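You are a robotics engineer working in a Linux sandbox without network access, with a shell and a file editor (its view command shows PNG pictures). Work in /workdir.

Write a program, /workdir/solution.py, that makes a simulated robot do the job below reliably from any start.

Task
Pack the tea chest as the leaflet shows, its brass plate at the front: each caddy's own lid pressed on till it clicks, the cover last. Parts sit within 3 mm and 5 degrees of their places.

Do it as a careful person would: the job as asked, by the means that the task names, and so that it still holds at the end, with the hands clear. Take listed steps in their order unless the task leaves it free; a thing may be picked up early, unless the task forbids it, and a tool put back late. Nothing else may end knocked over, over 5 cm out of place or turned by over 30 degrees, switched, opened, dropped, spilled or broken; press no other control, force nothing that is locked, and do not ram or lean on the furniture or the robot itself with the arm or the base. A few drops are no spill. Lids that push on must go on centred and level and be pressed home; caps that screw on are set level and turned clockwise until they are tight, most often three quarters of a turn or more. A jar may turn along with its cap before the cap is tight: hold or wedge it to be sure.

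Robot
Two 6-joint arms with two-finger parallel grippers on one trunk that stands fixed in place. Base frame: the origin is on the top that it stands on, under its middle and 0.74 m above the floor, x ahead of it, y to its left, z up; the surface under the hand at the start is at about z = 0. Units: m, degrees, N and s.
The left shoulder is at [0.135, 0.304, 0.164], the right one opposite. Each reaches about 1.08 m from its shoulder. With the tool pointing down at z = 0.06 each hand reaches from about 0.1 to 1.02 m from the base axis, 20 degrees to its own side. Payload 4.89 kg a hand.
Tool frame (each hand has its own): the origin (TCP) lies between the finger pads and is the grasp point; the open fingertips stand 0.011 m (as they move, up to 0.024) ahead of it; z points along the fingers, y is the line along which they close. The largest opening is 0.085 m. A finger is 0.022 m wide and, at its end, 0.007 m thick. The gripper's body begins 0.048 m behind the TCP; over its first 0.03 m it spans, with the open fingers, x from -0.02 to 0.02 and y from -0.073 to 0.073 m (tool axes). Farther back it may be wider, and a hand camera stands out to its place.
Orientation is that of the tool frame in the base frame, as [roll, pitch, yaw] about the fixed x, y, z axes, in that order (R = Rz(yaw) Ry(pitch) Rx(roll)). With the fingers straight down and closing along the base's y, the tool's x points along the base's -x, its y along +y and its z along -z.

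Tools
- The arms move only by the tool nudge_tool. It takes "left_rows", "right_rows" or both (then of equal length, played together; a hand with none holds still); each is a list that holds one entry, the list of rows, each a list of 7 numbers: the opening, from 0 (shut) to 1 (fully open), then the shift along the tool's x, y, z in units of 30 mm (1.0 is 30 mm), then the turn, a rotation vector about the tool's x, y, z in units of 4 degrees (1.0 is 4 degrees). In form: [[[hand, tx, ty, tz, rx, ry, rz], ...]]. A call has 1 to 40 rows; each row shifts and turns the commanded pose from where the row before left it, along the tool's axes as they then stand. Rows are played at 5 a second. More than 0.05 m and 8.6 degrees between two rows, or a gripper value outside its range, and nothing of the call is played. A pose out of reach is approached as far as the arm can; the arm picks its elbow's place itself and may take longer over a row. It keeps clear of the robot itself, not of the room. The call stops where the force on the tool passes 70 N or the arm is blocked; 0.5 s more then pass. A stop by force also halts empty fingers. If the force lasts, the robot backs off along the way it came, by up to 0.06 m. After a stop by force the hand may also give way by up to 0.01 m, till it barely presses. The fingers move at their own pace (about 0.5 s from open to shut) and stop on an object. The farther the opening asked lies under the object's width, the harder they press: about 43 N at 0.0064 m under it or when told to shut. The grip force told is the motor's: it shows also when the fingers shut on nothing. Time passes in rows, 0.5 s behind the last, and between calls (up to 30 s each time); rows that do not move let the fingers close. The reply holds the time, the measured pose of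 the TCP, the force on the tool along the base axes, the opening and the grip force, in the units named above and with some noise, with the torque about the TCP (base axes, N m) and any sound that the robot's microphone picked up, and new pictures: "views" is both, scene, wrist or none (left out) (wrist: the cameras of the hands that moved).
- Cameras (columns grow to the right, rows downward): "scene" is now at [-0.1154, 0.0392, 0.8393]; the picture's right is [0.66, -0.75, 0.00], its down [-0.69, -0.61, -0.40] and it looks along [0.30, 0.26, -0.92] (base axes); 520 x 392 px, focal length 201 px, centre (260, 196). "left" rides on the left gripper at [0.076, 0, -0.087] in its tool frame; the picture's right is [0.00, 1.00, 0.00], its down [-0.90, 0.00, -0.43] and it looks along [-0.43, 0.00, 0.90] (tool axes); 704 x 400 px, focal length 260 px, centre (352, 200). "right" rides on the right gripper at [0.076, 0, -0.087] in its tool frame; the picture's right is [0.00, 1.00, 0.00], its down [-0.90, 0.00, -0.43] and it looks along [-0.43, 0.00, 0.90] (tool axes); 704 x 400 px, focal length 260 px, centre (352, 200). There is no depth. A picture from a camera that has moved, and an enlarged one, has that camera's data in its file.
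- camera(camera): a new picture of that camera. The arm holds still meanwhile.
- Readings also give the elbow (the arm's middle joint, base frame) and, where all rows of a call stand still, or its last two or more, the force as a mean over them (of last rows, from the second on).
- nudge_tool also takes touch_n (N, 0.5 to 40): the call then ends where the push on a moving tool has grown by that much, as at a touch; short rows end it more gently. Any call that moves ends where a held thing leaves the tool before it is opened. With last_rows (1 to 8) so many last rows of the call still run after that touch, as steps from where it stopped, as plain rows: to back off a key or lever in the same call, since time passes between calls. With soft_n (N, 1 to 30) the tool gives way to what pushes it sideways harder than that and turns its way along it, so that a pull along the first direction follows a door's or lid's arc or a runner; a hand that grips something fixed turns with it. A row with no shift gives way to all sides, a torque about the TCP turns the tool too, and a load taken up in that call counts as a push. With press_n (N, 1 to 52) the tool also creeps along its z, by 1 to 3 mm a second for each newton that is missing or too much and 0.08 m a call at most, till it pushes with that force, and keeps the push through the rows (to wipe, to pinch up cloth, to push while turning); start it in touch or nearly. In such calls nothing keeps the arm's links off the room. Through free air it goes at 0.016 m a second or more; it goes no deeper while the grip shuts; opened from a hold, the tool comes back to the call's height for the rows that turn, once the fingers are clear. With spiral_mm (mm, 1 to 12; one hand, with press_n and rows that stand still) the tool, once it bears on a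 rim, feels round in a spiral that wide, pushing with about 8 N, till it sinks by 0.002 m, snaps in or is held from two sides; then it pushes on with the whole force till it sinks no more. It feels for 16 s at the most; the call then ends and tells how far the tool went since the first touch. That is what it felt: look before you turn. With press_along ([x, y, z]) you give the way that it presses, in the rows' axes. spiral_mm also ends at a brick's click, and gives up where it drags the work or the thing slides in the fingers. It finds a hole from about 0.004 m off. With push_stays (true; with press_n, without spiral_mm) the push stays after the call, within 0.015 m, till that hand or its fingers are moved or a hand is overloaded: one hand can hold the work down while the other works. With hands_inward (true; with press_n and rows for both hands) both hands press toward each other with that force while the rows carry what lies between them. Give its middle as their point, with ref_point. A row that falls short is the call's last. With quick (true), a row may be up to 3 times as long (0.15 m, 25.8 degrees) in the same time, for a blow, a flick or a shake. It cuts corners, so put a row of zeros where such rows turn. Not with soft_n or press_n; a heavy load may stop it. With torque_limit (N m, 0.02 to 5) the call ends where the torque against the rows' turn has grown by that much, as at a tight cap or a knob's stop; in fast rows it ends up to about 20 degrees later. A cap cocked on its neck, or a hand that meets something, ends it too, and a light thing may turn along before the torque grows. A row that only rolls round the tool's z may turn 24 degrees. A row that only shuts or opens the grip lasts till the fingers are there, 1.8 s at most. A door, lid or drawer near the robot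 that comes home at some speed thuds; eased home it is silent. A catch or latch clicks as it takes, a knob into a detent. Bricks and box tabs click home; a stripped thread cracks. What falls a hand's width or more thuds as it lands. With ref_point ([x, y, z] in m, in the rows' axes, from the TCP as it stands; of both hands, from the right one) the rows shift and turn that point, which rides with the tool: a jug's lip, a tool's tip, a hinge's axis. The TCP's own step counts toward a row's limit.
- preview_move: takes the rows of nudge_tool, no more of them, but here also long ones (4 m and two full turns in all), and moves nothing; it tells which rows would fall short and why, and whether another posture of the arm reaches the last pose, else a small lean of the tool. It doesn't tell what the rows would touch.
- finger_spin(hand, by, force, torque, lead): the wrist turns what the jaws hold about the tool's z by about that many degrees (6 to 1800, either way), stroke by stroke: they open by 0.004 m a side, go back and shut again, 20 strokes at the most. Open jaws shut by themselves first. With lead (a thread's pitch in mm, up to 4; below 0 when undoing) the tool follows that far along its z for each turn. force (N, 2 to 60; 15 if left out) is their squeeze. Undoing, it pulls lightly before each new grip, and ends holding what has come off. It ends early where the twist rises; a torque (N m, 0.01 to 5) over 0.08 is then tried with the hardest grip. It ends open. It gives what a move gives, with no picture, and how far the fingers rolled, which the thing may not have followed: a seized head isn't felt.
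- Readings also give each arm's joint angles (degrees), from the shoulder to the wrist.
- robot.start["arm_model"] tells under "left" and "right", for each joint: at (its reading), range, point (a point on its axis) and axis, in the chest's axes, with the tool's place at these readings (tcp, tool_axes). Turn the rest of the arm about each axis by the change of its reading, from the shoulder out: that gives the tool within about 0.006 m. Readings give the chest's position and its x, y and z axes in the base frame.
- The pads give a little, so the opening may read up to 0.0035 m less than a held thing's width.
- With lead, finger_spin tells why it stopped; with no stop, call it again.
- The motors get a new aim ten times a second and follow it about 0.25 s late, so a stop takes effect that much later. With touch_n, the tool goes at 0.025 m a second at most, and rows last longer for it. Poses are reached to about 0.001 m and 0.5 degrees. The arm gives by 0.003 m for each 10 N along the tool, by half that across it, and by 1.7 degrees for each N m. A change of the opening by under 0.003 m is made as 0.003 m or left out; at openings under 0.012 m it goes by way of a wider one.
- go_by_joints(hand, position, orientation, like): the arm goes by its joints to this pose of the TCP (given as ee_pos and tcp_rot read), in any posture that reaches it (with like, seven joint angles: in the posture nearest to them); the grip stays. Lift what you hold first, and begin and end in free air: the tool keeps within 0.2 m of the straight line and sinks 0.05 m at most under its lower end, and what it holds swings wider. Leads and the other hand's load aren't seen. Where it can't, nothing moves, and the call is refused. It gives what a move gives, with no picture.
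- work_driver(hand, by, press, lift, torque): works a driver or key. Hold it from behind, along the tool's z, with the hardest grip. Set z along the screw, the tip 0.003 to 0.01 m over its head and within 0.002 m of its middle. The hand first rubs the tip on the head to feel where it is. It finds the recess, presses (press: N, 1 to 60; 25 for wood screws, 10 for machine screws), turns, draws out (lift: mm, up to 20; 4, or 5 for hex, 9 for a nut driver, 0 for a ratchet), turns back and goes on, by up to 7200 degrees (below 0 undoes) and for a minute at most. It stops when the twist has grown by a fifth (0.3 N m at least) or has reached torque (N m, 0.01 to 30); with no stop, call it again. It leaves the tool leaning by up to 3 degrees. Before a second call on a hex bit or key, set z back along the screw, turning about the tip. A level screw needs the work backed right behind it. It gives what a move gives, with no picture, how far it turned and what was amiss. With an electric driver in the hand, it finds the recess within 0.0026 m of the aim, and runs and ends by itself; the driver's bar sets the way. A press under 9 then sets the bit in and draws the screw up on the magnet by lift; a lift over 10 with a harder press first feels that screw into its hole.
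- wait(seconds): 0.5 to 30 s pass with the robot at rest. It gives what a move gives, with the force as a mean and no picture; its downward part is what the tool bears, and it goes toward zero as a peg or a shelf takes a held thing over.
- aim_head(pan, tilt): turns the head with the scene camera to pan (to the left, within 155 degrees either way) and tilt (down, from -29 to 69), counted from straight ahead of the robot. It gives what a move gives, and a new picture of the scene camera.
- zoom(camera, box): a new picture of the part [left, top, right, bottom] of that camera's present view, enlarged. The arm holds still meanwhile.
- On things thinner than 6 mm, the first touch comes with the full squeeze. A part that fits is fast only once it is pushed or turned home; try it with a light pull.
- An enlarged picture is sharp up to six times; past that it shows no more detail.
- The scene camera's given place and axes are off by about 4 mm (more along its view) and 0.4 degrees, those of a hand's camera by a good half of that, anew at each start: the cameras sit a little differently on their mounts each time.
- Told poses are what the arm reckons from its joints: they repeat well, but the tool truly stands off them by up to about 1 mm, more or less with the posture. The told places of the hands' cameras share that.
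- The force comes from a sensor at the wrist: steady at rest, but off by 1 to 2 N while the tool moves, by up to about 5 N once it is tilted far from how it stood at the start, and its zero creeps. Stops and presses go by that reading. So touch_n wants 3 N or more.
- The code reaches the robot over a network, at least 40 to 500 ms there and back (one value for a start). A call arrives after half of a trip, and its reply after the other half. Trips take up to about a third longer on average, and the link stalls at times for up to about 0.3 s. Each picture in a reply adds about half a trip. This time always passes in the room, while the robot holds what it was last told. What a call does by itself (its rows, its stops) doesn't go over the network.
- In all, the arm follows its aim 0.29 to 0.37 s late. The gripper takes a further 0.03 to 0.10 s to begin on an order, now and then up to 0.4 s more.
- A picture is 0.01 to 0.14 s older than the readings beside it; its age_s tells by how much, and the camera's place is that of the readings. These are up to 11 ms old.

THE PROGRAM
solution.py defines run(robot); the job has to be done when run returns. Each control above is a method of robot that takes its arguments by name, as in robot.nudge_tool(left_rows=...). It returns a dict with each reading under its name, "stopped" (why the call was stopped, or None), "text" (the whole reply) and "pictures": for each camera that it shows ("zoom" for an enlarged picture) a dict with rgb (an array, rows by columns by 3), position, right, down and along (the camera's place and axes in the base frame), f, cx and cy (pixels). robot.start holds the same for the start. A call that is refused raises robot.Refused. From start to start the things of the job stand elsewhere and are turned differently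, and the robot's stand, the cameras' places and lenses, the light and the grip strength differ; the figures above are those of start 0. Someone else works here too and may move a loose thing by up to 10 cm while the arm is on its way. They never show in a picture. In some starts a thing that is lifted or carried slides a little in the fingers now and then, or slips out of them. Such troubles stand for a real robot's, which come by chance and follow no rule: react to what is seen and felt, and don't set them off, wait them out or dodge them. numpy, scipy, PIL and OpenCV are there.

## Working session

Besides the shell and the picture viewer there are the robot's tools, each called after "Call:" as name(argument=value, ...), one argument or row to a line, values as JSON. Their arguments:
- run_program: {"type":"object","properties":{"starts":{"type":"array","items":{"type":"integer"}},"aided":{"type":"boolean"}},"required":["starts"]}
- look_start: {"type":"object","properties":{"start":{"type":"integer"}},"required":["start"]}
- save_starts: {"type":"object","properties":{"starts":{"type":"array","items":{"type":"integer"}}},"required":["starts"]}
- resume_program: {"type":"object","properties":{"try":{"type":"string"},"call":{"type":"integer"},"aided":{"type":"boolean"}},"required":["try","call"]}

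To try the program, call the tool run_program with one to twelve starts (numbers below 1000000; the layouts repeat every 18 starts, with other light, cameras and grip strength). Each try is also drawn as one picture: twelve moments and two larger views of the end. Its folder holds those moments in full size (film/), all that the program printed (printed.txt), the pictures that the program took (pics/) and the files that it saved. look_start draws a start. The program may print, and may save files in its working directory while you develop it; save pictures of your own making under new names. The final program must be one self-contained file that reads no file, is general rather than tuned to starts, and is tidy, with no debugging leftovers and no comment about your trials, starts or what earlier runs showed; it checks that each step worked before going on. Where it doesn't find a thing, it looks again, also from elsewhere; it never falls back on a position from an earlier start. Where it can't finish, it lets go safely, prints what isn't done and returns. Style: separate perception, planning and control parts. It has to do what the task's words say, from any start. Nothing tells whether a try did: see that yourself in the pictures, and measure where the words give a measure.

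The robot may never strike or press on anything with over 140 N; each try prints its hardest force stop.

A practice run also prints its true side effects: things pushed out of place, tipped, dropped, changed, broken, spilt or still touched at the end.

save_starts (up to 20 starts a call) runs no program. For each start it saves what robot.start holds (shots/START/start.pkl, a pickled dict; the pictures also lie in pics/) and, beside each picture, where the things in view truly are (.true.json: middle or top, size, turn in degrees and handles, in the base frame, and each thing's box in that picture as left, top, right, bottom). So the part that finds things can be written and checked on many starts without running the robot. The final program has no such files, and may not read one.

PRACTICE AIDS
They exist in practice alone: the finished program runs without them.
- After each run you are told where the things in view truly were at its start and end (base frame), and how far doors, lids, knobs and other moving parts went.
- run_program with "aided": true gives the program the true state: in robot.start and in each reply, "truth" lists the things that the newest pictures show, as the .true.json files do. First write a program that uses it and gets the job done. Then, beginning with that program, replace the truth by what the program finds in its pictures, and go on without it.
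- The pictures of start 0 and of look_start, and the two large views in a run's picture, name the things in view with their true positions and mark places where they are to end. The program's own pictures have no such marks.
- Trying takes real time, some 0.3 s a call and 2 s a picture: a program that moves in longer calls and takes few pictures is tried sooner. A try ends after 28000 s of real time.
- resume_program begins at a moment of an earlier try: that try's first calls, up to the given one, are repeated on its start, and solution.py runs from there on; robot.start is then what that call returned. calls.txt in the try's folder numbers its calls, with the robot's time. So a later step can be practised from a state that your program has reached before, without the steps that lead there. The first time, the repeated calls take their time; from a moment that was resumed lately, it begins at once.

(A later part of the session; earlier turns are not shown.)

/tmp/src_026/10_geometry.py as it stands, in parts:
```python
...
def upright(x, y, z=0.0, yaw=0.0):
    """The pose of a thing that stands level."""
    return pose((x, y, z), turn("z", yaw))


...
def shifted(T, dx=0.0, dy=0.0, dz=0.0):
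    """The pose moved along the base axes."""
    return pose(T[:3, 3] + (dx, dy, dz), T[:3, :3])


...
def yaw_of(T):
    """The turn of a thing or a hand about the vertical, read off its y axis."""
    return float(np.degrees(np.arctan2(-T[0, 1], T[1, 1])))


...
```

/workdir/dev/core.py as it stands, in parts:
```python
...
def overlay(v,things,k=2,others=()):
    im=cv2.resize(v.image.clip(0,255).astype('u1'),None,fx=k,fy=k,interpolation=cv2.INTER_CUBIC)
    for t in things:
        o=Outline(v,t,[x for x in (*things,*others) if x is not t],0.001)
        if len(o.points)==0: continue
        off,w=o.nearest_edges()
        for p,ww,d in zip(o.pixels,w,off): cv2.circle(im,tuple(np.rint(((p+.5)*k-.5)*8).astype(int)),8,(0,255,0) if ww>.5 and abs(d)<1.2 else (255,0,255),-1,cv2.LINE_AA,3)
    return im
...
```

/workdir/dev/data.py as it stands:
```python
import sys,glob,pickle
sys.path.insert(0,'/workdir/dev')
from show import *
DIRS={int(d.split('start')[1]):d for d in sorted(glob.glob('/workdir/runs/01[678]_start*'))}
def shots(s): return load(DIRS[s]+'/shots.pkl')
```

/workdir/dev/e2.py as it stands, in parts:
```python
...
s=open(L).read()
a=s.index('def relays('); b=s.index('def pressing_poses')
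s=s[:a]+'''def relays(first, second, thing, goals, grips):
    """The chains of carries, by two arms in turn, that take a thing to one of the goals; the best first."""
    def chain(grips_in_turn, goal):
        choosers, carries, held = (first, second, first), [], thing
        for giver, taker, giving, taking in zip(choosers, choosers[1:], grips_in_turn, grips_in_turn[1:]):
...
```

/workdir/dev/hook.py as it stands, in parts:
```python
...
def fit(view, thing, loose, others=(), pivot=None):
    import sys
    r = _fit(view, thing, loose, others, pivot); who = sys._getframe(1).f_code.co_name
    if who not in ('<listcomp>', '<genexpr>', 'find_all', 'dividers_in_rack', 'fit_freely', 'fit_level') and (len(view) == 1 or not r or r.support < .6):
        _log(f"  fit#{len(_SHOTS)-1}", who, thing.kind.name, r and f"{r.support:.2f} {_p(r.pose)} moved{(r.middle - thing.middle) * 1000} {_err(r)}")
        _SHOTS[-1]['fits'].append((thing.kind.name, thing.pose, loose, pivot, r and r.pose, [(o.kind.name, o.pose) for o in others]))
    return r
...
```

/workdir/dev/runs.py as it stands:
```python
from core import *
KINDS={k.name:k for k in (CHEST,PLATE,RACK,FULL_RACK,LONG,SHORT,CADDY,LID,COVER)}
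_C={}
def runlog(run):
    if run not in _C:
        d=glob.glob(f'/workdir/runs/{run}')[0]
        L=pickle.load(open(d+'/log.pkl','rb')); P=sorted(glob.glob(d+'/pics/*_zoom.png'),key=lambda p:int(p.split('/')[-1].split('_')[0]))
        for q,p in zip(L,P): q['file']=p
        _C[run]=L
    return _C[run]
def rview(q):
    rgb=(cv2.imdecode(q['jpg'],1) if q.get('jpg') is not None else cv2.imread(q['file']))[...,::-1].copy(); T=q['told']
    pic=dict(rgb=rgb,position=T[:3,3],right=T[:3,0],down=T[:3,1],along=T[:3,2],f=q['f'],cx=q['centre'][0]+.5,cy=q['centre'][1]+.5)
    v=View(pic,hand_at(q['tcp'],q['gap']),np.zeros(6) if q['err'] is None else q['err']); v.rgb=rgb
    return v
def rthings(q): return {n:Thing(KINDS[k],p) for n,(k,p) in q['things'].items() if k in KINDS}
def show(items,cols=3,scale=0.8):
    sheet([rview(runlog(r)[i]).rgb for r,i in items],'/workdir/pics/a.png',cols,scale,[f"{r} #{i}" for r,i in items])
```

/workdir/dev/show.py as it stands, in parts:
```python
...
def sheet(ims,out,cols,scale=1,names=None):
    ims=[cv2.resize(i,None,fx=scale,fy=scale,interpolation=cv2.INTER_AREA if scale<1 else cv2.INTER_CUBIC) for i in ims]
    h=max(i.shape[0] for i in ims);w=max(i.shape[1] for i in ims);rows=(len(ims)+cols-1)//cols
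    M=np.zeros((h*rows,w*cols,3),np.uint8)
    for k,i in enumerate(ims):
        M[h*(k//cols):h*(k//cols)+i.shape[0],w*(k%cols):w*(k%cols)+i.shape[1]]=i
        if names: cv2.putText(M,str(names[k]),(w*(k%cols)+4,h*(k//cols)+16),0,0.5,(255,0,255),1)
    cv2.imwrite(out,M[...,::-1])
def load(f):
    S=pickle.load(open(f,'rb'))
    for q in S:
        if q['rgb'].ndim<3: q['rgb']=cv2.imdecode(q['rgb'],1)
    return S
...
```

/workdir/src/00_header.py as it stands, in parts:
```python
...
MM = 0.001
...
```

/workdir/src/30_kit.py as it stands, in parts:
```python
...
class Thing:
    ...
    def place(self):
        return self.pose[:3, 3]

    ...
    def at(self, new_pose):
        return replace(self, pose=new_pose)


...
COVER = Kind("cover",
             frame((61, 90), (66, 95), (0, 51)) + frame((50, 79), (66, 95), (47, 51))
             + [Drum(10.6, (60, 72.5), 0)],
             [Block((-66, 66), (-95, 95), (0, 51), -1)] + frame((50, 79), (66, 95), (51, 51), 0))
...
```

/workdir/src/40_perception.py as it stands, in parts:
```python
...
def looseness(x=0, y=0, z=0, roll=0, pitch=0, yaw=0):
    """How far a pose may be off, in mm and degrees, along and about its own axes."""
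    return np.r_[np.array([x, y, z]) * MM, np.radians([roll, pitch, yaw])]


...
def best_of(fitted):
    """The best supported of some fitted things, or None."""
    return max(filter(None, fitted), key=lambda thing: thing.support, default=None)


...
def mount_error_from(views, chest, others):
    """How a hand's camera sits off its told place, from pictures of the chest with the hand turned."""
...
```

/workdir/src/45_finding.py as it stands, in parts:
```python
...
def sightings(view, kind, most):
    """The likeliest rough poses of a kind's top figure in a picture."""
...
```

```bash
cd /workdir; cat src/45_finding.py; head -60 runs/047_start90/log.txt | cut -c1-170
```

```text
# ---------------------------------------------------------------- perception: finding things

def rectangle(half_x, half_y, middle=0.0):
    """Points round a rectangle and its normals there, as complex numbers, from half sizes in mm."""
    xs, ys = np.arange(-half_x, half_x, 1.0), np.arange(-half_y, half_y, 1.0)
    points = np.r_[xs + 1j * half_y, xs - 1j * half_y, half_x + 1j * ys, -half_x + 1j * ys]
    return middle + points * MM, np.r_[np.full(2 * len(xs), 1j), np.ones(2 * len(ys))]


def circle(radius):
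    normals = np.exp(2j * np.pi * np.arange(160) / 160)
    return normals * radius * MM, normals


# What each kind shows from above: the height of that figure, the figure, and a cell size for it.
TOP_FIGURES = {
    CHEST: (0.042, [rectangle(60, 89)], 2 * MM),
    COVER: (0.051, [rectangle(66, 95), rectangle(50, 79)], 2 * MM),
    FULL_RACK: (0.048, [rectangle(2, 55, x) for x in RACK_SLOTS], 1.5 * MM),
    CADDY: (0.060, [circle(21)], 1.2 * MM),
    LID: (0.015, [circle(24)], 1.2 * MM),
}


def edge_directions(view, z, cell):
    """The picture laid flat at a height: its corner, and each cell's edge at twice its angle."""
    eye = view.eye
    corners = np.array(list(product(*zip((0, 0), view.size))))
    rays = np.column_stack([(corners - view.centre) / view.f, np.ones(4)]) @ view.pose[:3, :3].T
    spread = rays[:, :2] / np.maximum(-rays[:, 2:], 1e-3) * (eye[2] - z)
    low, high = [eye[:2] + np.clip(end, -0.45, 0.45) for end in (spread.min(axis=0), spread.max(axis=0))]
    xs, ys = np.meshgrid(*[np.arange(a, b, cell) for a, b in zip(low, high)], indexing="ij")
    points = np.stack([xs, ys, np.full_like(xs, z)], axis=-1)
    smooth = cv2.GaussianBlur(view.image, (0, 0), 0.5 * cell * view.f / (eye[2] - z))
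    along_y, along_x = contrast_of(sample(smooth, view.project(points)))
    slope = along_x + 1j * along_y
    power = (np.abs(slope) ** 2).mean(axis=-1) + (1.5 * FAINT_EDGE) ** 2
    return low, (slope ** 2).mean(axis=-1) / power * view.frames(points)


def sightings(view, kind, most):
    """The likeliest rough poses of a kind's top figure in a picture."""
    z, figures, cell = TOP_FIGURES[kind]
    points, normals = [np.concatenate(column) for column in zip(*figures)]
    low, directions = edge_directions(view, z, cell)
    shape = [cv2.getOptimalDFTSize(n + int(np.abs(points).max() / cell)) for n in directions.shape]
    spectrum = fft2(directions, shape)
    yaws = [0] if kind in ROUND else np.arange(-90, 90, 3)
    scores = []
    for yaw in yaws:
        spin, stencil = np.exp(1j * np.radians(yaw)), np.zeros(shape, np.complex64)
        cells = np.round(points * spin / cell)
        np.add.at(stencil, (cells.real.astype(int), cells.imag.astype(int)), (normals * spin) ** 2)
        match = ifft2(spectrum * fft2(stencil).conj()).real / len(points)
        scores.append(match[:directions.shape[0], :directions.shape[1]])
    score, which = np.max(scores, axis=0), np.argmax(scores, axis=0)
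    peaks = np.argwhere((score == maximum_filter(score, int(0.03 / cell))) & (score > 0.3))
    peaks = sorted(peaks, key=lambda peak: -score[tuple(peak)])[:most]
    return [Thing(kind, upright(*(low + peak * cell), 0, yaws[which[tuple(peak)]])) for peak in peaks]


def find_all(view, kind, others=()):
    """Every thing of a kind that stands on the table in a picture, the best seen first."""
    loose = looseness(2, 2, yaw=0 if kind in ROUND else 1.5)
    fitted = [fit([view], guess, loose, others) for guess in sightings(view, kind, 14 if kind in ROUND else 3)]
    return sorted((thing for thing in fitted if thing and looks_like(view, thing)),
                  key=lambda thing: -thing.support)


# ---------------------------------------------------------------- perception: looks

# A tint is redness, blueness and lightness, measured against the table's.
TINT_AXES = np.array([[1, -1, 0], [-0.5, -0.5, 1], [0.2, 0.2, 0.2]])
PAINTS = {"red": (0.95, -0.28, -0.22), "green": (-0.86, 0.06, -0.2), "blue": (-0.66, 1.23, -0.15),
          "yellow": (0.05, -1.07, 0.0), "white": (-0.11, 0.32, 0.0), "black": (-0.12, 0.4, -0.52)}
PALE_WOOD, DARK_WOOD = (0.04, -0.08, 0.0), (0.25, 0.1, -0.35)
SHEEN = np.array([-0.03, 0.1, -0.07])       # what any glossy paint fades to
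WORST_MISFIT = 0.35
PAINTED_SPOTS = {LID: ring(0.012, 0.015, 24),
                 CADDY: np.vstack([ring(0.0229, 0.05, 96), ring(0.024, 0.047, 48)])}


def tint_of(view, colours):
    return np.log((colours + 10) / (view.table_colour + 10)) @ TINT_AXES.T


def tints(view, thing, points, others=()):
    """The tints at those of a thing's points that are in sight."""
    points = apply(thing.pose, points)
    return tint_of(view, view.colours(points)[view.shows(points, [thing, *others])])


def tint(view, thing, points):
    seen = tints(view, thing, points)
    return np.median(seen, axis=0) if len(seen) else np.full(3, np.nan)


def grain(view, thing, z):
    """How speckled a round thing's top is: tea leaves are, paint is not."""
    rings = [apply(thing.pose, ring(radius * MM, z, 90)) for radius in (9, 11, 13, 15, 17)]
    grey = view.colours(np.array(rings)).mean(axis=-1)
    return np.abs(grey - np.roll(grey, 4, axis=1)).mean() / (grey.mean() + 10)


LEAST_SUPPORT = {CHEST: 0.55, FULL_RACK: 0.6, RACK: 0.55, LONG: 0.5, SHORT: 0.5, CADDY: 0.6, LID: 0.7, COVER: 0.68}


def looks_like(view, thing):
    """Whether a fitted outline also has the looks of its kind."""
    if thing.support < LEAST_SUPPORT[thing.kind]:
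        return False
    if thing.kind is CADDY:
        return grain(view, thing, 0.058) > 0.06
    if thing.kind is LID:
        stands_out = norm(tint(view, thing, PAINTED_SPOTS[LID]) - tint(view, thing, ring(0.034, 0, 36)))
        return grain(view, thing, 0.015) < 0.05 and stands_out > 0.25
    if thing.kind is FULL_RACK:
        plate = [(x, y, 0.004) for x in (-0.053, -0.024, -0.016, 0.016, 0.024, 0.053)
                 for y in np.linspace(-0.035, 0.035, 8)]
        _, blueness, lightness = tints(view, thing, plate).T
        return ((blueness > 0.2) & (lightness < -0.1)).sum() > 0.75 * len(blueness)
    return True


def covered_by(view, points):
    """The pixels within the hull of these points."""
    hull = cv2.convexHull(np.int32(view.project(points).clip(-5000, 5000)))
    return cv2.fillConvexPoly(np.zeros(view.size[::-1], np.uint8), hull, 1) > 0


def footprint(thing):
    return thing.points * (1, 1, 0)


def is_bare(view, patch, known):
    """Whether a picture shows nothing but table and known things on a patch."""
    if not view.shows(footprint(patch)).all():
        return False
    explained = np.any([covered_by(view, thing.points) for thing in known], axis=0)
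    table = covered_by(view, footprint(patch)) & (distance_from(explained) > 16)
    return (norm(view.contrast, axis=0).mean(axis=-1)[table].max(initial=0) < 0.055
            and np.abs(tint_of(view, view.image[table])[:, :2]).max(initial=0) < 0.4)


def tint_misfits(seen, paints, faintest):
    """How badly paints explain tints, if they may have faded to some share of their strength."""
    seen, paints = np.minimum(seen, (np.inf, np.inf, 0)) - SHEEN, np.array(paints) - SHEEN
    strengths = np.clip((paints * seen).sum(axis=-1) / (paints ** 2).sum(axis=-1), faintest, 1.1)
    return np.nan_to_num(norm(seen - strengths[..., None] * paints, axis=-1), nan=WORST_MISFIT)


def is_painted(view, colours, paint):
    """Which colours may be those of a paint, in the light or in the shade."""
    misfits = [tint_misfits(tint_of(view, colours) + (0, 0, shade), paint, 0.4) for shade in (0, 0.33)]
    return np.minimum(*misfits) < 0.15 + 0.2 * norm(paint)


def colour_misfits(view, thing):
    """How badly each paint explains a caddy's or a lid's tint. From afar a thin rim looks faded."""
    faintest = 0.2 if norm(view.eye - thing.place) / view.f > 0.6 * MM else 0.8
    return tint_misfits(tint(view, thing, PAINTED_SPOTS[thing.kind]), list(PAINTS.values()), faintest)


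def paint_of(name):
    plain = {"rack": PAINTS["black"], "cover": DARK_WOOD}
    return PAINTS.get(name.split()[0], plain.get(name, PALE_WOOD))


def paint_misfit(name, thing):
    return thing.misfits[list(PAINTS).index(name.split()[0])] if thing.kind in ROUND else 0


def shows_plate(view, chest):
    """Whether the chest's front is, at some height, much yellower in its middle than beside it."""
    def blueness(start, z):
        ys = start + np.arange(0, 0.02, 0.002)
        return tint(view, chest, [(-0.0665, y, z) for y in (*ys, *-ys)])[1]

    return any(blueness(0.036, z) - blueness(0, z) > 0.2 for z in np.arange(0.004, 0.032, 0.002))


# The centred lines of print on a label: their height, half their width in degrees, and how much
# each counts. The blank strips lie between and beside them.
PRINT_LINES = ((0.034, 29, 1.0), (0.026, 42, 0.4), (0.0195, 12, 1.0))
BLANK_STRIPS = (0.0375, 0.0305, 0.0222, 0.016)


def label_yaw(view, caddy, others):
    """The caddy's turn as its label tells it, or None if no print is in sight."""
    toward_eye = np.degrees(np.arctan2(*(view.eye - caddy.place)[1::-1]))
    angles = np.arange(-60, 61)

    def strip(z):
        spots = np.radians(toward_eye + angles)
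        return caddy.place + np.column_stack([0.024 * np.cos(spots), 0.024 * np.sin(spots), z + 0 * spots])

    def lightness(z):
        return np.log(np.mean([view.colours(strip(z + dz * MM)) for dz in (-0.5, 0, 0.5)], axis=(0, 2)) + 5)

    blanks = [lightness(z) for z in BLANK_STRIPS]
    middles, score = np.arange(-100, 101), 0
    for (z, half_width, weight), above, below in zip(PRINT_LINES, blanks, blanks[1:]):
        ink = maximum_filter1d((above + below) / 2 - lightness(z), 5) / np.cos(np.radians(angles))
        evidence = (np.clip(ink / 0.08, 0, 1) - 0.5) * view.shows(strip(z), others)
        within = np.clip(half_width + 2 - np.abs(angles - middles[:, None]), -3, 3) / 6 + 0.5
        score = score + weight * within @ (evidence * np.cos(np.radians(angles)))
    return toward_eye + 180 + middles[score.argmax()] if score.max() > 3 else None


# ---------------------------------------------------------------- perception: telling things apart

class Census:
    """Gathers sightings from picture after picture, and puts the wanted names to them."""
    KINDS = {"chest": CHEST, "rack": FULL_RACK, "cover": COVER, "caddy": CADDY, "lid": LID}

    def __init__(self, names, known):
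        self.wanted = {name: self.KINDS[name.split()[-1]] for name in names}
        self.known = known
        self.groups = []

    def add(self, view):
        for kind in set(self.wanted.values()):
            for thing in find_all(view, kind, self.known):
                if any(other.kind is kind and apart(other.pose, thing.pose) < 0.015 for other in self.known):
                    continue
                thing.misfits = colour_misfits(view, thing) if kind in ROUND else np.zeros(len(PAINTS))
                same = [group for group in self.groups
                        if group[0].kind is kind and apart(group[0].pose, thing.pose) < 0.015]
                if not same:
                    self.groups.append([])
                (same or self.groups)[-1].append(thing)

    def identify(self):
        """The best sighting for each name that has a fitting one."""
        def misfit(name, thing, group):
            if thing.kind is not self.wanted[name]:
                return WORST_MISFIT
            return min(paint_misfit(name, thing) - 0.02 * sum(seen.support for seen in group), WORST_MISFIT)

        names = list(self.wanted)
        things = [replace(max(group, key=lambda seen: seen.support),
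                          misfits=np.mean([seen.misfits for seen in group], axis=0)) for group in self.groups]
        costs = np.array([[misfit(name, *pair) for pair in zip(things, self.groups)] for name in names])
        return {names[row]: things[column]
                for row, column in zip(*linear_sum_assignment(costs)) if costs[row, column] < WORST_MISFIT}


def renamed_by_paint(things):
    """The same names and things, paired so that the paints fit best on the whole."""
    names, candidates = list(things), list(things.values())
    _, order = linear_sum_assignment([[paint_misfit(name, thing) for thing in candidates] for name in names])
    return {name: candidates[index] for name, index in zip(names, order)}


def dividers_in_rack(view, others):
    """The rack, its long divider, and the short ones from the nearer on; None if they are not all seen."""
    for full in find_all(view, FULL_RACK, others)[:1]:
        rack = Thing(RACK, full.pose)
        slots = [full.pose @ upright(x, 0, 0.004) for x in RACK_SLOTS]
        choices = []
        for long_slot in slots:
            in_order = sorted(slots, key=lambda slot: apart(slot, long_slot))
            guesses = [Thing(kind, slot) for kind, slot in zip((LONG, SHORT, SHORT), in_order)]
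            choices.append([fit([view], guess, looseness(1, 3), [*others, rack, *(g for g in guesses if g is not guess)])
                            for guess in guesses])
        whole = [dividers for dividers in choices if all(dividers)]
        if whole:
            return rack, *max(whole, key=lambda dividers: sum(divider.support for divider in dividers))
    return None
[0 0s] search 
[5 8s]  picture#0 left (199.6,200.0,360.6 y-0.1 t0.0) f428
[8 13s]  picture#1 left (340.3,200.4,360.0 y-0.1 t0.1) f428
[13 23s]  picture#2 right (199.3,-200.6,360.8 y0.1 t0.1) f428
[16 28s]  picture#3 right (340.5,-199.8,360.0 y0.1 t0.1) f428
[21 37s]  picture#4 left (199.7,619.9,359.6 y0.1 t0.2) f428
[24 42s]  picture#5 left (340.4,620.4,360.2 y0.1 t0.2) f428
[27 47s]  picture#6 left (339.7,420.0,359.5 y0.1 t0.1) f428
[30 53s]  picture#7 left (278.9,0.3,358.7 y0.1 t0.1) f428
[35 62s]  picture#8 right (340.4,-449.6,359.6 y-0.1 t0.1) f428
[38 69s]  picture#9 right (419.3,200.2,359.6 y-0.1 t0.1) f428
[41 75s]  picture#10 right (419.6,-199.6,359.8 y-0.1 t0.1) f428
[46 84s]  picture#11 left (340.8,850.1,360.1 y-0.2 t0.2) f428
[49 91s]  picture#12 left (200.0,199.8,359.3 y70.0 t0.1) f428
[52 96s]  picture#13 left (340.2,200.1,359.6 y70.0 t0.2) f428
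[57 107s]  picture#14 right (200.2,-200.0,359.6 y70.1 t0.2) f428
[60 112s]  picture#15 right (340.7,-200.3,359.5 y70.1 t0.3) f428
[65 122s]  picture#16 left (201.1,619.7,359.6 y70.0 t0.3) f428
[68 127s]  picture#17 left (340.6,619.7,359.7 y70.1 t0.0) f428
[71 132s]  picture#18 left (339.8,419.6,359.1 y70.1 t0.1) f428
[74 138s]  picture#19 left (279.1,-0.0,359.6 y70.1 t0.2) f428
[79 149s]  picture#20 right (339.7,-449.4,359.0 y69.9 t0.2) f428
[82 156s]  picture#21 right (418.5,199.9,358.1 y69.9 t0.2) f428
[85 162s]  picture#22 right (419.4,-200.1,358.9 y69.9 t0.1) f428
[90 172s]  picture#23 left (341.1,849.7,359.4 y69.7 t0.3) f428
[90 172s] SETBACK search not found: cover
[90 172s] search 
[93 180s]  picture#24 left (200.3,199.4,360.3 y0.0 t0.1) f428
[96 183s]  picture#25 left (340.6,200.5,359.7 y-0.0 t0.1) f428
[101 192s]  picture#26 right (199.6,-200.1,358.9 y-0.1 t0.0) f428
[104 196s]  picture#27 right (340.0,-200.1,359.3 y-0.1 t0.1) f428
[109 203s]  picture#28 left (200.6,619.9,359.3 y0.0 t0.2) f428
[112 207s]  picture#29 left (340.0,619.2,360.1 y-0.0 t0.0) f428
[115 211s]  picture#30 left (340.0,419.4,359.3 y-0.0 t0.1) f428
[118 216s]  picture#31 left (279.1,0.0,359.7 y0.0 t0.1) f428
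[123 224s]  picture#32 right (340.7,-449.7,358.8 y0.0 t0.2) f428
[126 230s]  picture#33 right (419.8,200.8,358.4 y-0.0 t0.0) f428
[129 234s]  picture#34 right (420.1,-199.7,358.5 y-0.1 t0.1) f428
[134 242s]  picture#35 left (340.4,850.4,360.0 y-0.1 t0.1) f428
[137 248s]  picture#36 left (200.0,200.7,360.2 y69.8 t0.1) f428
[140 252s]  picture#37 left (340.7,200.3,359.9 y69.8 t0.2) f428
[145 261s]  picture#38 right (200.6,-199.6,359.3 y69.9 t0.1) f428
[148 265s]  picture#39 right (340.7,-200.0,359.7 y69.9 t0.2) f428
[153 273s]  picture#40 left (200.2,619.0,359.1 y70.0 t0.0) f428
[156 277s]  picture#41 left (340.2,620.0,359.5 y70.0 t0.1) f428
[159 281s]  picture#42 left (340.1,420.1,360.0 y70.0 t0.1) f428
[162 286s]  picture#43 left (280.9,-0.2,360.3 y70.0 t0.1) f428
[167 296s]  picture#44 right (340.1,-449.7,359.7 y70.1 t0.4) f428
[170 302s]  picture#45 right (419.4,200.0,359.7 y70.1 t0.1) f428
[173 307s]  picture#46 right (420.8,-200.4,360.1 y70.0 t0.1) f428
[178 315s]  picture#47 left (337.8,850.5,359.6 y70.0 t0.2) f428
[178 315s] SETBACK search not found: cover
[178 315s] search 
[181 322s]  picture#48 left (200.5,199.6,359.9 y0.0 t0.2) f428
[184 325s]  picture#49 left (340.4,199.9,360.2 y-0.0 t0.1) f428
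[189 334s]  picture#50 right (201.0,-200.1,359.6 y0.0 t0.1) f428
[192 337s]  picture#51 right (340.7,-200.4,360.4 y0.0 t0.2) f428
[197 345s]  picture#52 left (199.9,620.0,360.0 y0.0 t0.3) f428
[200 349s]  picture#53 left (339.7,620.0,359.5 y-0.0 t0.3) f428
[203 353s]  picture#54 left (339.5,419.7,359.7 y-0.0 t0.1) f428
```

```bash
cd /workdir; cat src/40_perception.py
```

```text
# ---------------------------------------------------------------- perception: pictures

class View:
    """One picture and the camera that took it."""

    def __init__(self, picture, hand, mount_error):
        axes = np.column_stack([picture["right"], picture["down"], picture["along"]])
        self.told_pose = pose(picture["position"], Rotation.from_matrix(axes).as_matrix())
        self.pose = self.told_pose @ twist(mount_error)
        self.hand = hand
        self.f = picture["f"]
        self.centre = np.array([picture["cx"], picture["cy"]]) - 0.5
        self.size = np.array(picture["rgb"].shape[1::-1])
        self.image = cv2.GaussianBlur(picture["rgb"].astype(np.float32), (0, 0), 0.8)
        self.contrast = contrast_of(self.image)
        self.table_colour = np.median(self.image[::4, ::4], axis=(0, 1))

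    @property
    def eye(self):
        return self.pose[:3, 3]

    def project(self, points, camera=None):
        seen = apply(inv(self.pose if camera is None else camera), points)
        return seen[..., :2] / np.maximum(seen[..., 2:], 1e-3) * self.f + self.centre

    def holds(self, pixels):
        return ((pixels > 2) & (pixels < self.size - 3)).all(axis=-1)

    def frames(self, points):
        return self.holds(self.project(points))

    def shows(self, points, things=()):
        """Which points lie in the picture with neither the hand nor these things before them."""
        shown = self.frames(points)
        for thing in (self.hand, *things):
            into_own = inv(thing.pose)
            eye, own = apply(into_own, self.eye), apply(into_own, points)
            for solid in thing.kind.solids:
                shown &= ~solid.hides(eye, own)
        return shown

    def colours(self, points):
        return sample(self.image, self.project(points))


def sample(image, pixels):
    """The image at these pixels, which may be a list or a grid."""
    grid = pixels.reshape(-1, pixels.shape[-2], 2).astype(np.float32)
    values = cv2.remap(image, grid, None, cv2.INTER_LINEAR, borderMode=cv2.BORDER_REPLICATE)
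    return values.reshape(*pixels.shape[:-1], -1)


def distance_from(marked):
    """How many pixels each pixel lies from the nearest marked one."""
    return cv2.distanceTransform(np.uint8(~marked), cv2.DIST_L2, 3).clip(0, 99)


def contrast_of(image):
    """Each colour's slope along the columns and along the rows, relative to its brightness."""
    brightness = cv2.GaussianBlur(image, (0, 0), 4) + 20
    return [cv2.Sobel(image, cv2.CV_32F, dx, 1 - dx, scale=1 / 8) / brightness for dx in (1, 0)]


# ---------------------------------------------------------------- perception: fitting outlines

FAINT_EDGE = 0.012      # contrast per pixel of an edge that counts by half


class Outline:
    """A thing's visible outline, and the picture's edges within some reach across it."""

    def __init__(self, view, thing, others, reach):
        self.view = view
        points, directions, inward, shade = thing.kind.outline(apply(inv(thing.pose), view.eye))
        shown = view.shows(apply(thing.pose, points), others)
        self.points, shade = points[shown], shade[shown]
        if not shown.any():
            return

        def image_step(steps):
            return view.project(apply(thing.pose, self.points + MM * steps[shown])) - self.pixels

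        self.pixels = view.project(apply(thing.pose, self.points))
        along = unit(image_step(directions))
        self.normals = along[:, ::-1] * (1, -1)
        self.normals *= np.where((self.normals * image_step(inward)).sum(axis=1) < 0, -1, 1)[:, None]
        self.pixel_size = norm(apply(thing.pose, self.points) - view.eye, axis=1) / view.f
        self.half = int(np.clip(reach / self.pixel_size.min() + 2, 3, 60))

        spots = self.pixels[:, None] + np.arange(-self.half, self.half + 1)[:, None] * self.normals[:, None]
        slopes = np.mean([[sample(slope, spots + aside * along[:, None]) for slope in view.contrast]
                          for aside in (-1.5, 0, 1.5)], axis=0)
        across, lengthwise = [np.einsum("inkc,ni->nkc", slopes, way) for way in (self.normals, along)]
        self.strength = np.where(shade[:, None] == 0, norm(across, axis=-1) / np.sqrt(3),
                                 shade[:, None] * across.mean(axis=-1))
        clean = np.maximum(self.strength - 1.5 * norm(lengthwise, axis=-1) / np.sqrt(3), 0)
        crest = self.strength >= maximum_filter1d(self.strength, 3, axis=1)
        self.edges = crest * clean ** 2 / (clean ** 2 + FAINT_EDGE ** 2)
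        self.edges[:, [0, -1]] = 0

    def offsets(self, thing_pose, camera=None):
        """How far each point moves across the outline, in pixels, with the thing at another pose."""
        moved = self.view.project(apply(thing_pose, self.points), camera)
        return ((moved - self.pixels) * self.normals).sum(axis=1)

    def nearest_edges(self):
        """For each point the offset of its likeliest edge, and how much that edge counts."""
        steps = np.arange(-self.half, self.half + 1)
        liking = self.edges * np.sqrt(np.abs(self.strength)) * np.exp(-(steps / self.half) ** 2)
        rows, best = np.arange(len(self.points)), np.clip(liking.argmax(axis=1), 1, 2 * self.half - 1)
        before, peak, after = [self.strength[rows, best + k] for k in (-1, 0, 1)]
        between = np.clip((after - before) / (2 * np.maximum(2 * peak - before - after, 1e-6)), -1, 1)
        return steps[best] + between, self.edges[rows, best]


def looseness(x=0, y=0, z=0, roll=0, pitch=0, yaw=0):
    """How far a pose may be off, in mm and degrees, along and about its own axes."""
    return np.r_[np.array([x, y, z]) * MM, np.radians([roll, pitch, yaw])]


def damped(misses):
    """Misses in pixels, scaled so that the large ones of stray edges count little."""
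    return 0.7 * np.sign(misses) * np.sqrt(np.log1p((misses / 0.7) ** 2))


def fit(views, thing, loose, others=(), pivot=None):
    """The thing moved so that its outline lies on the pictures' edges, or None if out of sight.

    It moves along and about the axes of the pivot (its own, if none is given).
    """
    pivot = thing.pose if pivot is None else pivot
    in_pivot, free = inv(pivot) @ thing.pose, np.flatnonzero(loose)

    def moved(amounts):
        return pivot @ twist(np.eye(6)[:, free] @ amounts * loose) @ in_pivot

    def outlines_at(amounts, reach):
        outlines = [Outline(view, thing.at(moved(amounts)), others, reach) for view in views]
        return [outline for outline in outlines if len(outline.points) >= 12]

    def offsets_at(amounts):
        return np.concatenate([outline.offsets(moved(amounts)) for outline in outlines])

    extent = max(norm(apply(in_pivot, solid.corners()), axis=1).max() for solid in thing.kind.solids)
    outlines = outlines_at(np.zeros(len(free)), 2.5 * np.hypot(loose[:3].max(), extent * loose[3:].max()))
    if not outlines:
        return None
    amounts = best_overlay(outlines, np.column_stack([offsets_at(step / 10) * 10 for step in np.eye(len(free))]))
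    for reach in (1.0 * MM, 0.5 * MM):
        outlines = outlines_at(amounts, reach)
        if not outlines:
            return None
        offsets, weights = np.hstack([outline.nearest_edges() for outline in outlines])
        amounts = least_squares(lambda a: np.r_[damped(weights * (offsets_at(a) - offsets)), 0.5 * a], amounts).x
    leeway = 0.8 + 0.4 * MM / np.concatenate([outline.pixel_size for outline in outlines])
    agreeing = weights * (np.abs(offsets_at(amounts) - offsets) < leeway)
    return replace(thing, pose=moved(amounts), support=float(agreeing.mean()))


def best_of(fitted):
    """The best supported of some fitted things, or None."""
    return max(filter(None, fitted), key=lambda thing: thing.support, default=None)


def edge_on(eye, thing):
    """Whether an eye sees next to nothing of the face of a divider or of the brass plate."""
    behind = apply(inv(thing.pose), eye)[0] - thing.kind.middle[0]
    return abs(behind) < 0.035 if thing.kind in DIVIDERS else thing.kind is PLATE and behind > -0.045


def fit_held(view, thing, tool):
    """A held thing where it truly sits between the fingers, or None if it is not there.

    It is taken to have slid, or also swung, only if that explains the picture clearly better.
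    A divider that is seen edge-on shows too little for that.
    """
    pads, spin = tool @ pose((0, 0, 0.012)), 1 if thing.kind is COVER else 0
    held, to_beat = None, 0.4
    for freedom in ((1.2, 0.8, 0, 0, 0), (2, 0.8, 2.5, 0, 0), (2, 0.8, 2.5, 0, 2.5), (4, 0.8, 4, 0, 7)):
        fitted = fit([view], thing, looseness(*freedom, spin), pivot=pads)
        if fitted and fitted.support > to_beat:
            held, to_beat = fitted, 1 if edge_on(view.eye, thing) else fitted.support + 0.12
    return held


def best_overlay(outlines, leverage):
    """The amounts of each free move that put most of the outlines on edges, by narrowing trials."""
    half = max(outline.half for outline in outlines)
    edges = np.vstack([np.pad(outline.edges, ((0, 0), (half - outline.half,) * 2)) for outline in outlines])
    chance = np.random.default_rng(0)
    rows, best = np.arange(len(edges)), np.zeros(leverage.shape[1])
    typical = np.median(norm(leverage, axis=1))
    for width in (1.0, 0.5, 0.25, 0.12):
        slack = 2 * round(0.15 * width * typical) + 3
        reward = uniform_filter1d(maximum_filter1d(edges, slack, axis=1), 3, axis=1)
        trials = np.vstack([best, best + width * chance.standard_normal((250 * len(best), len(best)))])
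        columns = np.clip(np.rint(trials @ leverage.T).astype(int) + half, 0, 2 * half)
        best = trials[np.argmax(reward[rows, columns].mean(axis=1) - 0.004 * (trials ** 2).sum(axis=1))]
    return best


def mount_error_from(views, chest, others):
    """How a hand's camera sits off its told place, from pictures of the chest with the hand turned."""
    loose = np.r_[looseness(2, 2, 2, 0.3, 0.3, 0.3), looseness(10, 10, 0.01, 0.01, 0.01, 3)]
    guesses = [chest.at(shifted(chest.pose, dz=dz * MM)) for dz in range(-6, 10, 3)]
    fitted = [best_of(fit([view], guess, looseness(4, 4, 1.5, yaw=1.5), others) for guess in guesses) for view in views]
    outlines = [Outline(view, found, others, 0.7 * MM) for view, found in zip(views, fitted)
                if found and found.support > 0.7]
    if len(outlines) < 2:
        return None
    edges = [outline.nearest_edges() for outline in outlines]

    def misses(amounts):
        error, shift = np.split(amounts * loose, 2)
        return np.concatenate([2 * amounts] + [
            weights * (outline.offsets(chest.pose @ twist(shift), outline.view.told_pose @ twist(error))
                       - offsets) for outline, (offsets, weights) in zip(outlines, edges)])

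    rough = least_squares(misses, np.zeros(12)).x
    error, shift = np.split(least_squares(misses, rough, loss="soft_l1", f_scale=0.7).x * loose, 2)
    return error, chest.at(chest.pose @ twist(shift))
```

```bash
cd /workdir/dev; cat > t.py <<'E'
from runs import *
run='047_start90'
L=runlog(run)
for i in (4,5,6,11,16,17,18,23):
    v=rview(L[i]); W=rthings(L[30])
    ss=sightings(v,COVER,3)
    print(i,[(np.round(s.place[:2]*1000),round(yaw_of(s.pose)), (lambda f:f and (round(f.support,2),np.round(f.place*1000),round(yaw_of(f.pose),1)))(fit([v],s,looseness(2,2,yaw=1.5)))) for s in ss])
    g=Thing(COVER,upright(.339,.668,0,-6))
    f=fit([v],g,looseness(3,3,1,yaw=1.5)); print('    from truth',f and (round(f.support,2),np.round(f.place*1000),round(yaw_of(f.pose),1)))
show([(run,i) for i in (4,5,16,17)],2,1)
E
python3 t.py | cut -c1-300
```

```text
4 [(array([326., 670.]), -6, (0.5, array([326., 673.,   0.]), -5.7)), (array([342., 668.]), -6, (0.65, array([342., 667.,   0.]), -5.7)), (array([218., 426.]), -90, (0.26, array([219., 427.,   0.]), -88.6))]
    from truth (0.89, array([339., 668.,   7.]), -5.8)
5 [(array([340., 670.]), -6, (0.5, array([339., 671.,   0.]), -5.8)), (array([248., 396.]), 0, (0.41, array([247., 396.,   0.]), -0.2)), (array([362., 382.]), 0, (0.39, array([360., 380.,   0.]), 0.1))]
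    from truth (0.87, array([339., 668.,   7.]), -5.8)
6 [(array([248., 390.]), 0, (0.5, array([247., 389.,   0.]), -0.2)), (array([340., 672.]), -6, (0.56, array([340., 672.,   0.]), -6.1)), (array([338., 654.]), -6, (0.37, array([338., 656.,   0.]), -6.1))]
    from truth (0.84, array([339., 669.,   8.]), -5.8)
11 [(array([341., 666.]), -6, (0.5, array([340., 666.,   0.]), -6.4)), (array([325., 684.]), -6, (0.34, array([326., 684.,   0.]), -5.9)), (array([ 337., 1060.]), 0, (0.27, array([ 336., 1059.,    0.]), -0.4))]
    from truth (0.85, array([339., 668.,   6.]), -5.8)
16 [(array([343., 668.]), -6, (0.53, array([341., 669.,   0.]), -5.9)), (array([325., 654.]), -6, (0.42, array([324., 657.,   0.]), -6.3)), (array([477., 542.]), 0, (0.25, array([474., 544.,   0.]), 0.6))]
    from truth (0.87, array([339., 668.,   7.]), -5.9)
17 [(array([339., 669.]), -6, (0.5, array([339., 669.,   0.]), -5.7)), (array([321., 655.]), -6, (0.29, array([322., 657.,   0.]), -6.1)), (array([577., 567.]), 0, (0.23, array([576., 565.,   0.]), 0.0))]
    from truth (0.79, array([339., 668.,   6.]), -5.8)
18 [(array([244., 382.]), 0, (0.51, array([248., 382.,   0.]), 0.1)), (array([366., 454.]), 0, (0.35, array([364., 457.,   0.]), 0.1)), (array([366., 420.]), 0, (0.39, array([364., 418.,   0.]), 0.1))]
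    from truth (0.73, array([339., 671.,   4.]), -5.7)
23 [(array([121., 949.]), 0, (0.2, array([124., 954.,   0.]), -1.6)), (array([ 367., 1023.]), -90, (0.35, array([ 374., 1023.,    0.]), -89.9)), (array([367., 857.]), -6, (0.2, array([368., 855.,   0.]), -6.5))]
    from truth (0.73, array([339., 668.,   6.]), -5.8)
```

View /workdir/pics/a.png

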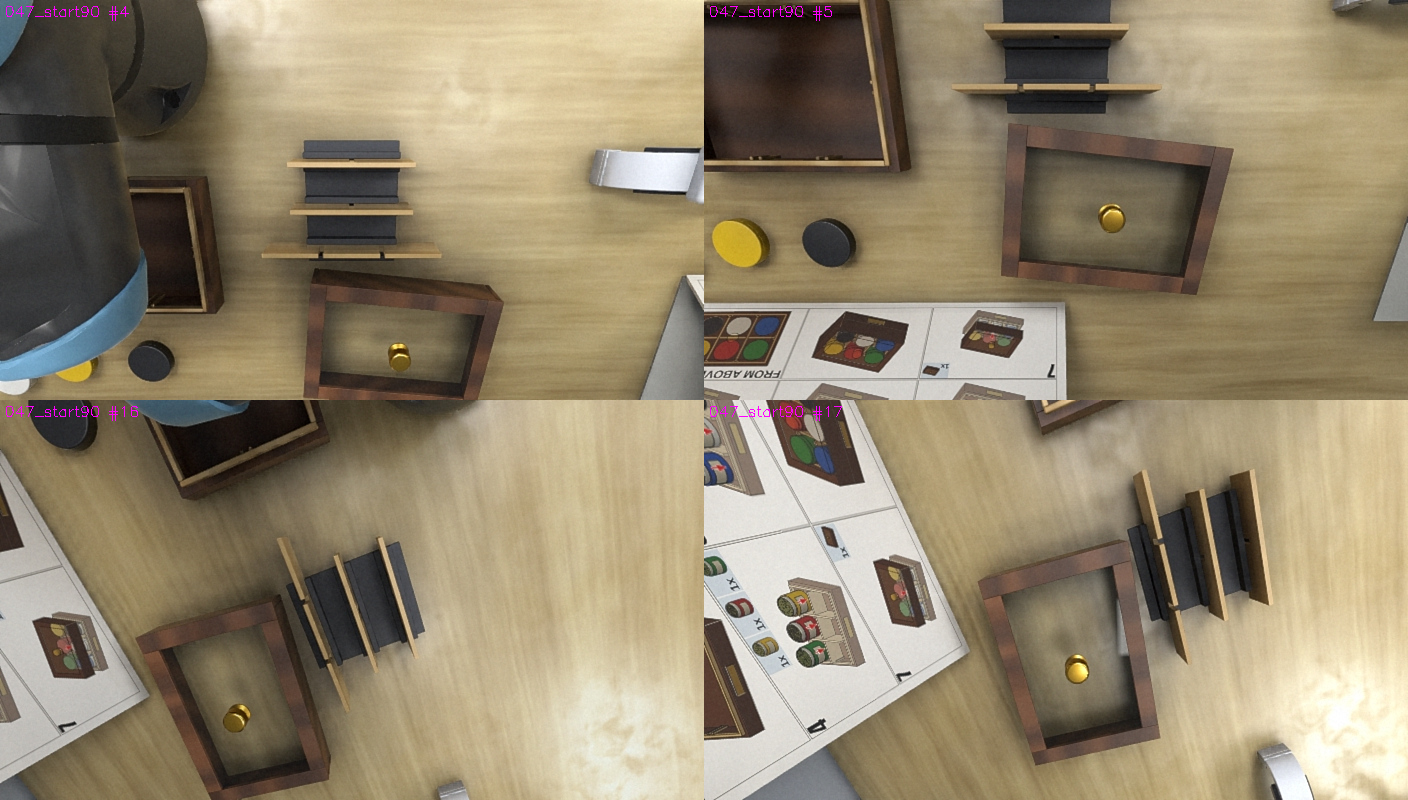

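```bash
cd /workdir/dev; cat > t.py <<'E'
from runs import *
import os
rows={}
for d in sorted(glob.glob('/workdir/runs/0[34]*_start*')):
    n=int(d.split('start')[-1])
    if n in rows or not os.path.exists(d+'/log.pkl'): continue
    try: L=pickle.load(open(d+'/log.pkl','rb'))
    except Exception: continue
    E={tuple(np.round(q['err'],7)) for q in L if isinstance(q,dict) and q.get('err') is not None}
    if E: rows[n]=E
A=np.array([e for E in rows.values() for e in E]); A=A*[1000,1000,1000,57.3,57.3,57.3]
print(len(A),'sd',A.std(0).round(2),'min',A.min(0).round(2),'max',A.max(0).round(2)); print(np.sort(A[:,2]).round(1))
E
python3 t.py | cut -c1-300; cat t_find.py | cut -c1-200; sed -n 1,30p core.py | cut -c1-200
```

```text
79 sd [1.44 1.44 2.81 0.17 0.19 0.29] min [-2.5  -4.52 -5.46 -0.89 -0.45 -0.49] max [3.75 3.21 7.4  0.46 0.49 2.34]
[-5.5 -4.7 -4.3 -4.  -3.4 -3.  -3.  -3.  -2.9 -2.9 -2.8 -2.7 -2.3 -2.3 -2.3 -2.  -1.7 -1.7 -1.4 -1.3 -1.3 -1.  -1.  -0.9 -0.9 -0.8 -0.7 -0.6 -0.6 -0.6 -0.5 -0.4 -0.4
 -0.3 -0.2 -0.1 -0.1 -0.1  0.   0.1  0.3  0.4  0.7  0.7  0.9  1.   1.   1.2  1.2  1.3  1.5  1.5  1.5  1.5  1.7  1.7  1.8  1.8  1.9  2.   2.1  2.8  2.8  3.   3.4  3.5
  4.   4.1  4.1  4.2  4.3  4.3  4.7  5.1  5.2  5.4  6.5  7.3  7.4]
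exec(open('/workdir/dev/core.py').read())
CAL=pickle.load(open('/workdir/dev/cal.pkl','rb'))
import collections
if 'looks_like' not in globals():
    looks_like=lambda v,t:True;colour_of=lambda v,t:''
ST=collections.defaultdict(list);ims=[];N=[];TM=collections.Counter()
for s in sorted(DIRS):
    S=shots(s)
    for q in S[1:]:
        if not('survey' in q['name'] or ('caddy' in q['name'] and s in (0,6,10))): continue
        W=truth(s,q);v=mkview(q,None if 'survey' in q['name'] else CAL[s,q['side']])
        for k in TOP_FIGURES:
            if k not in ROUND and 'survey' not in q['name']: continue
            t0=time.time();F=find_all(v,k);TM[k.name]+=time.time()-t0;T=[t for t in W.values() if t.kind is k]
            for f in F:
                t=min(T,key=lambda t:apart(t.pose,f.pose));d=apart(t.pose,f.pose)
                if d<0.008:
                    ST[k.name,'hit'].append(f.support)
                    if f.colour and f.colour!=t.colour: print('colour',s,q['name'],k.name,t.colour,'->',f.colour)
                else:
                    ST[k.name,'false'].append(f.support)
                    u=v.project(f.place+[0,0,TOP_FIGURES[k][0]]);r=int(v.f*(0.04 if k in ROUND else .13)/np.linalg.norm(v.eye-f.place))
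                    ims.append((f.support,cv2.resize(cv2.getRectSubPix(overlay(v,[f],1),(2*r,2*r),tuple(u)),(150,150)),f'{s}{k.name} {f.support:.2f}'))
            for t in T:
                if v.shows(apply(t.pose,np.vstack([b.corners() for b in k.solids]))).all() and not any(apart(t.pose,f.pose)<0.008 for f in F): ST[k.name,'miss'].append(0);print('miss',s,q['name'],k.na
for k in sorted(ST): print(k,len(ST[k]),np.percentile(ST[k],[0,5,50,95,100]))
print(TM)
ims.sort(key=lambda a:-a[0]);ims=ims[:48]
if ims: sheet([a[1] for a in ims],'/workdir/pics/a.png',12,1,[a[2] for a in ims])
import sys,glob,time;sys.path.insert(0,'/workdir/dev')
for f in sorted(glob.glob('/workdir/src/[0-4]*.py')): exec(compile(open(f).read(),f,'exec'))
from data import DIRS,shots,load,sheet
import pickle
np.set_printoptions(precision=2,suppress=True,linewidth=170)
def mkview(q,err=None): return View(q,hand_at(q['tcp'],q['gap']),np.zeros(6) if err is None else err)
def truth(s,q=None):
    T=pickle.load(open(DIRS[s]+'/truth.pkl','rb')) if s!=17 else {}
    ts=list(T.values()) if T else [t for q2 in shots(s) for t in q2['truth']]
    D={t['name']+(str(t['centre'][0]) if 'short' in t['name'] else ''):t for t in ts}
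    if q: D.update({t['name']+(str(t['centre'][0]) if 'short' in t['name'] else ''):t for t in q['truth']})
    W={}
    for n,t in D.items():
        k={'long':LONG,'short':SHORT}.get(n.split()[0]) or (CADDY if 'tea caddy' in n else LID if 'caddy lid' in n else COVER if 'cover' in n else None)
        if k: W[n]=Thing(k,upright(*t['centre'][:2],t['foot_top_z'][0],t['yaw']+90));W[n].colour=n.split()[0]
    x,y=W['long divider'].place[:2]
    W['chest']=Thing(CHEST,upright(x,y-0.235));W['rack']=Thing(RACK,upright(x-0.04,y))
    return W
def overlay(v,things,k=2,others=()):
    im=cv2.resize(v.image.clip(0,255).astype('u1'),None,fx=k,fy=k,interpolation=cv2.INTER_CUBIC)
    for t in things:
        o=Outline(v,t,[x for x in (*things,*others) if x is not t],0.001)
        if len(o.points)==0: continue
        off,w=o.nearest_edges()
        for p,ww,d in zip(o.pixels,w,off): cv2.circle(im,tuple(np.rint(((p+.5)*k-.5)*8).astype(int)),8,(0,255,0) if ww>.5 and abs(d)<1.2 else (255,0,255),-1,cv2.LINE_AA,3)
    return im
def calib(S,W,side):
    vs=[mkview(q) for q in S if q['name'].startswith(side[0].upper()+'chest')]
    if len(vs)<2: return np.zeros(6),None
    return mount_error_from(vs,W['chest'],[t for n,t in W.items() if n!='chest'])
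```

```bash
cd /workdir/dev; cat > t.py <<'E'
from runs import *
import os
for d in sorted(glob.glob('/workdir/runs/0[34]*_start*')):
    if not os.path.exists(d+'/log.pkl'): continue
    try: L=pickle.load(open(d+'/log.pkl','rb'))
    except Exception: continue
    E={}
    for i,q in enumerate(L):
        if isinstance(q,dict) and q.get('err') is not None: E.setdefault(tuple(np.round(q['err']*[1000,1000,1000,57.3,57.3,57.3],2)),i)
    for e,i in E.items():
        if max(map(abs,e[3:]))>.6 or abs(e[2])>6: print(os.path.basename(d),i,e)
E
python3 t.py | sed 's/np.float64//g' | cut -c1-200; grep -n "_SHOTS.append" hook.py | cut -c200-700
```

```text
030_start24 15 ((-0.95), (1.78), (6.54), (0.08), (0.2), (0.07))
030_start27 10 ((-0.1), (-4.52), (2.81), (-0.89), (-0.07), (2.34))
033_start24 25 ((-0.42), (1.56), (6.91), (0.07), (0.08), (0.03))
034_start24 84 ((-1.08), (1.64), (6.94), (0.11), (0.2), (0.09))
034_start46 97 ((0.48), (0.65), (7.4), (0.15), (0.03), (0.01))
040_start74 20 ((-0.36), (-1.03), (-1.38), (-0.0), (-0.09), (0.82))
040_start79 9 ((-1.1), (-0.34), (7.28), (-0.01), (-0.18), (-0.16))
042_start79 16 ((-1.37), (-0.48), (7.36), (-0.04), (-0.12), (-0.08))
043_start74 20 ((-0.33), (-0.92), (-1.32), (0.01), (-0.03), (0.74))
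043_start79 9 ((-1.12), (-0.3), (7.39), (-0.03), (-0.18), (-0.14))
044_start79 9 ((-1.22), (0.05), (7.27), (0.07), (-0.17), (-0.21))
045_start79 16 ((-1.44), (-0.41), (7.38), (-0.01), (-0.11), (-0.01))
046_start79 9 ((-1.1), (-0.08), (7.25), (0.01), (-0.17), (-0.11))
0 else None, packed=set(_S['job'].packed), call=_S['n'], pic=_S['pics'], side=s.side, tcp=s.tool, gap=s.gap, err=s.mount_error, truth=_S['truth'], fits=[], told=v.told_pose, f=v.f, centre=v.centre,
```

```bash
cd /workdir/dev; cat > t.py <<'E'
from runs import *
ims=[]
for run,i in (('030_start27',10),('040_start74',20)):
    L=runlog(run); side=L[i]['side']
    idx=[k for k in range(i) if L[k]['side']==side][-3:]
    V=[rview(L[k]) for k in idx]; W=rthings(L[idx[0]])
    chest=W['chest']; others=[t for n,t in W.items() if n!='chest']
    print(run,side,idx,[(np.round(L[k]['tcp'][:3,3]*1000),round(yaw_of(L[k]['tcp']))) for k in idx],chest.place)
    for v in V:
        gs=[chest.at(shifted(chest.pose,dz=dz*MM)) for dz in range(-6,10,3)]
        f=best_of(fit([v],g,looseness(4,4,1.5,yaw=1.5),others) for g in gs)
        print('   ',round(f.support,2),f.place*1000,yaw_of(f.pose)); ims.append(overlay(v,[f],1,others))
    r=mount_error_from(V,chest,others); print(r[0]*[1000,1000,1000,57.3,57.3,57.3],r[1].place*1000,yaw_of(r[1].pose))
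sheet(ims,'/workdir/pics/a.png',3,.8,['']*6)
E
python3 t.py | sed 's/np.float64//g' | cut -c1-250
```

```text
030_start27 left [7, 8, 9] [(array([320., 434., 155.]), 0), (array([328., 449., 155.]), -60), (array([328., 419., 155.]), 60)] [0.34 0.43 0.  ]
    0.75 [335.91 436.26   5.78] 0.01049733442512291
    0.94 [336.37 435.96   5.66] 0.011491889053027234
    0.95 [335.66 435.42   6.05] -0.007848578581848268
[ 0.87 -2.12  5.34  0.04 -0.32  0.02] [336.19 435.62   0.  ] -0.11370548731297725
040_start74 left [17, 18, 19] [(array([304., 386., 155.]), 0), (array([279., 371., 156.]), 60), (array([278., 402., 156.]), -60)] [ 0.29  0.39 -0.  ]
    0.91 [288.26 386.33  -1.14] 0.16385192217938074
    0.88 [287.36 387.17  -0.54] 0.06522730327756628
    0.94 [288.36 384.43  -1.18] 0.10560784679520739
[-0.36 -1.03 -1.38 -0.   -0.09  0.81] [287.01 385.67   0.  ] -0.6827892969828879
```

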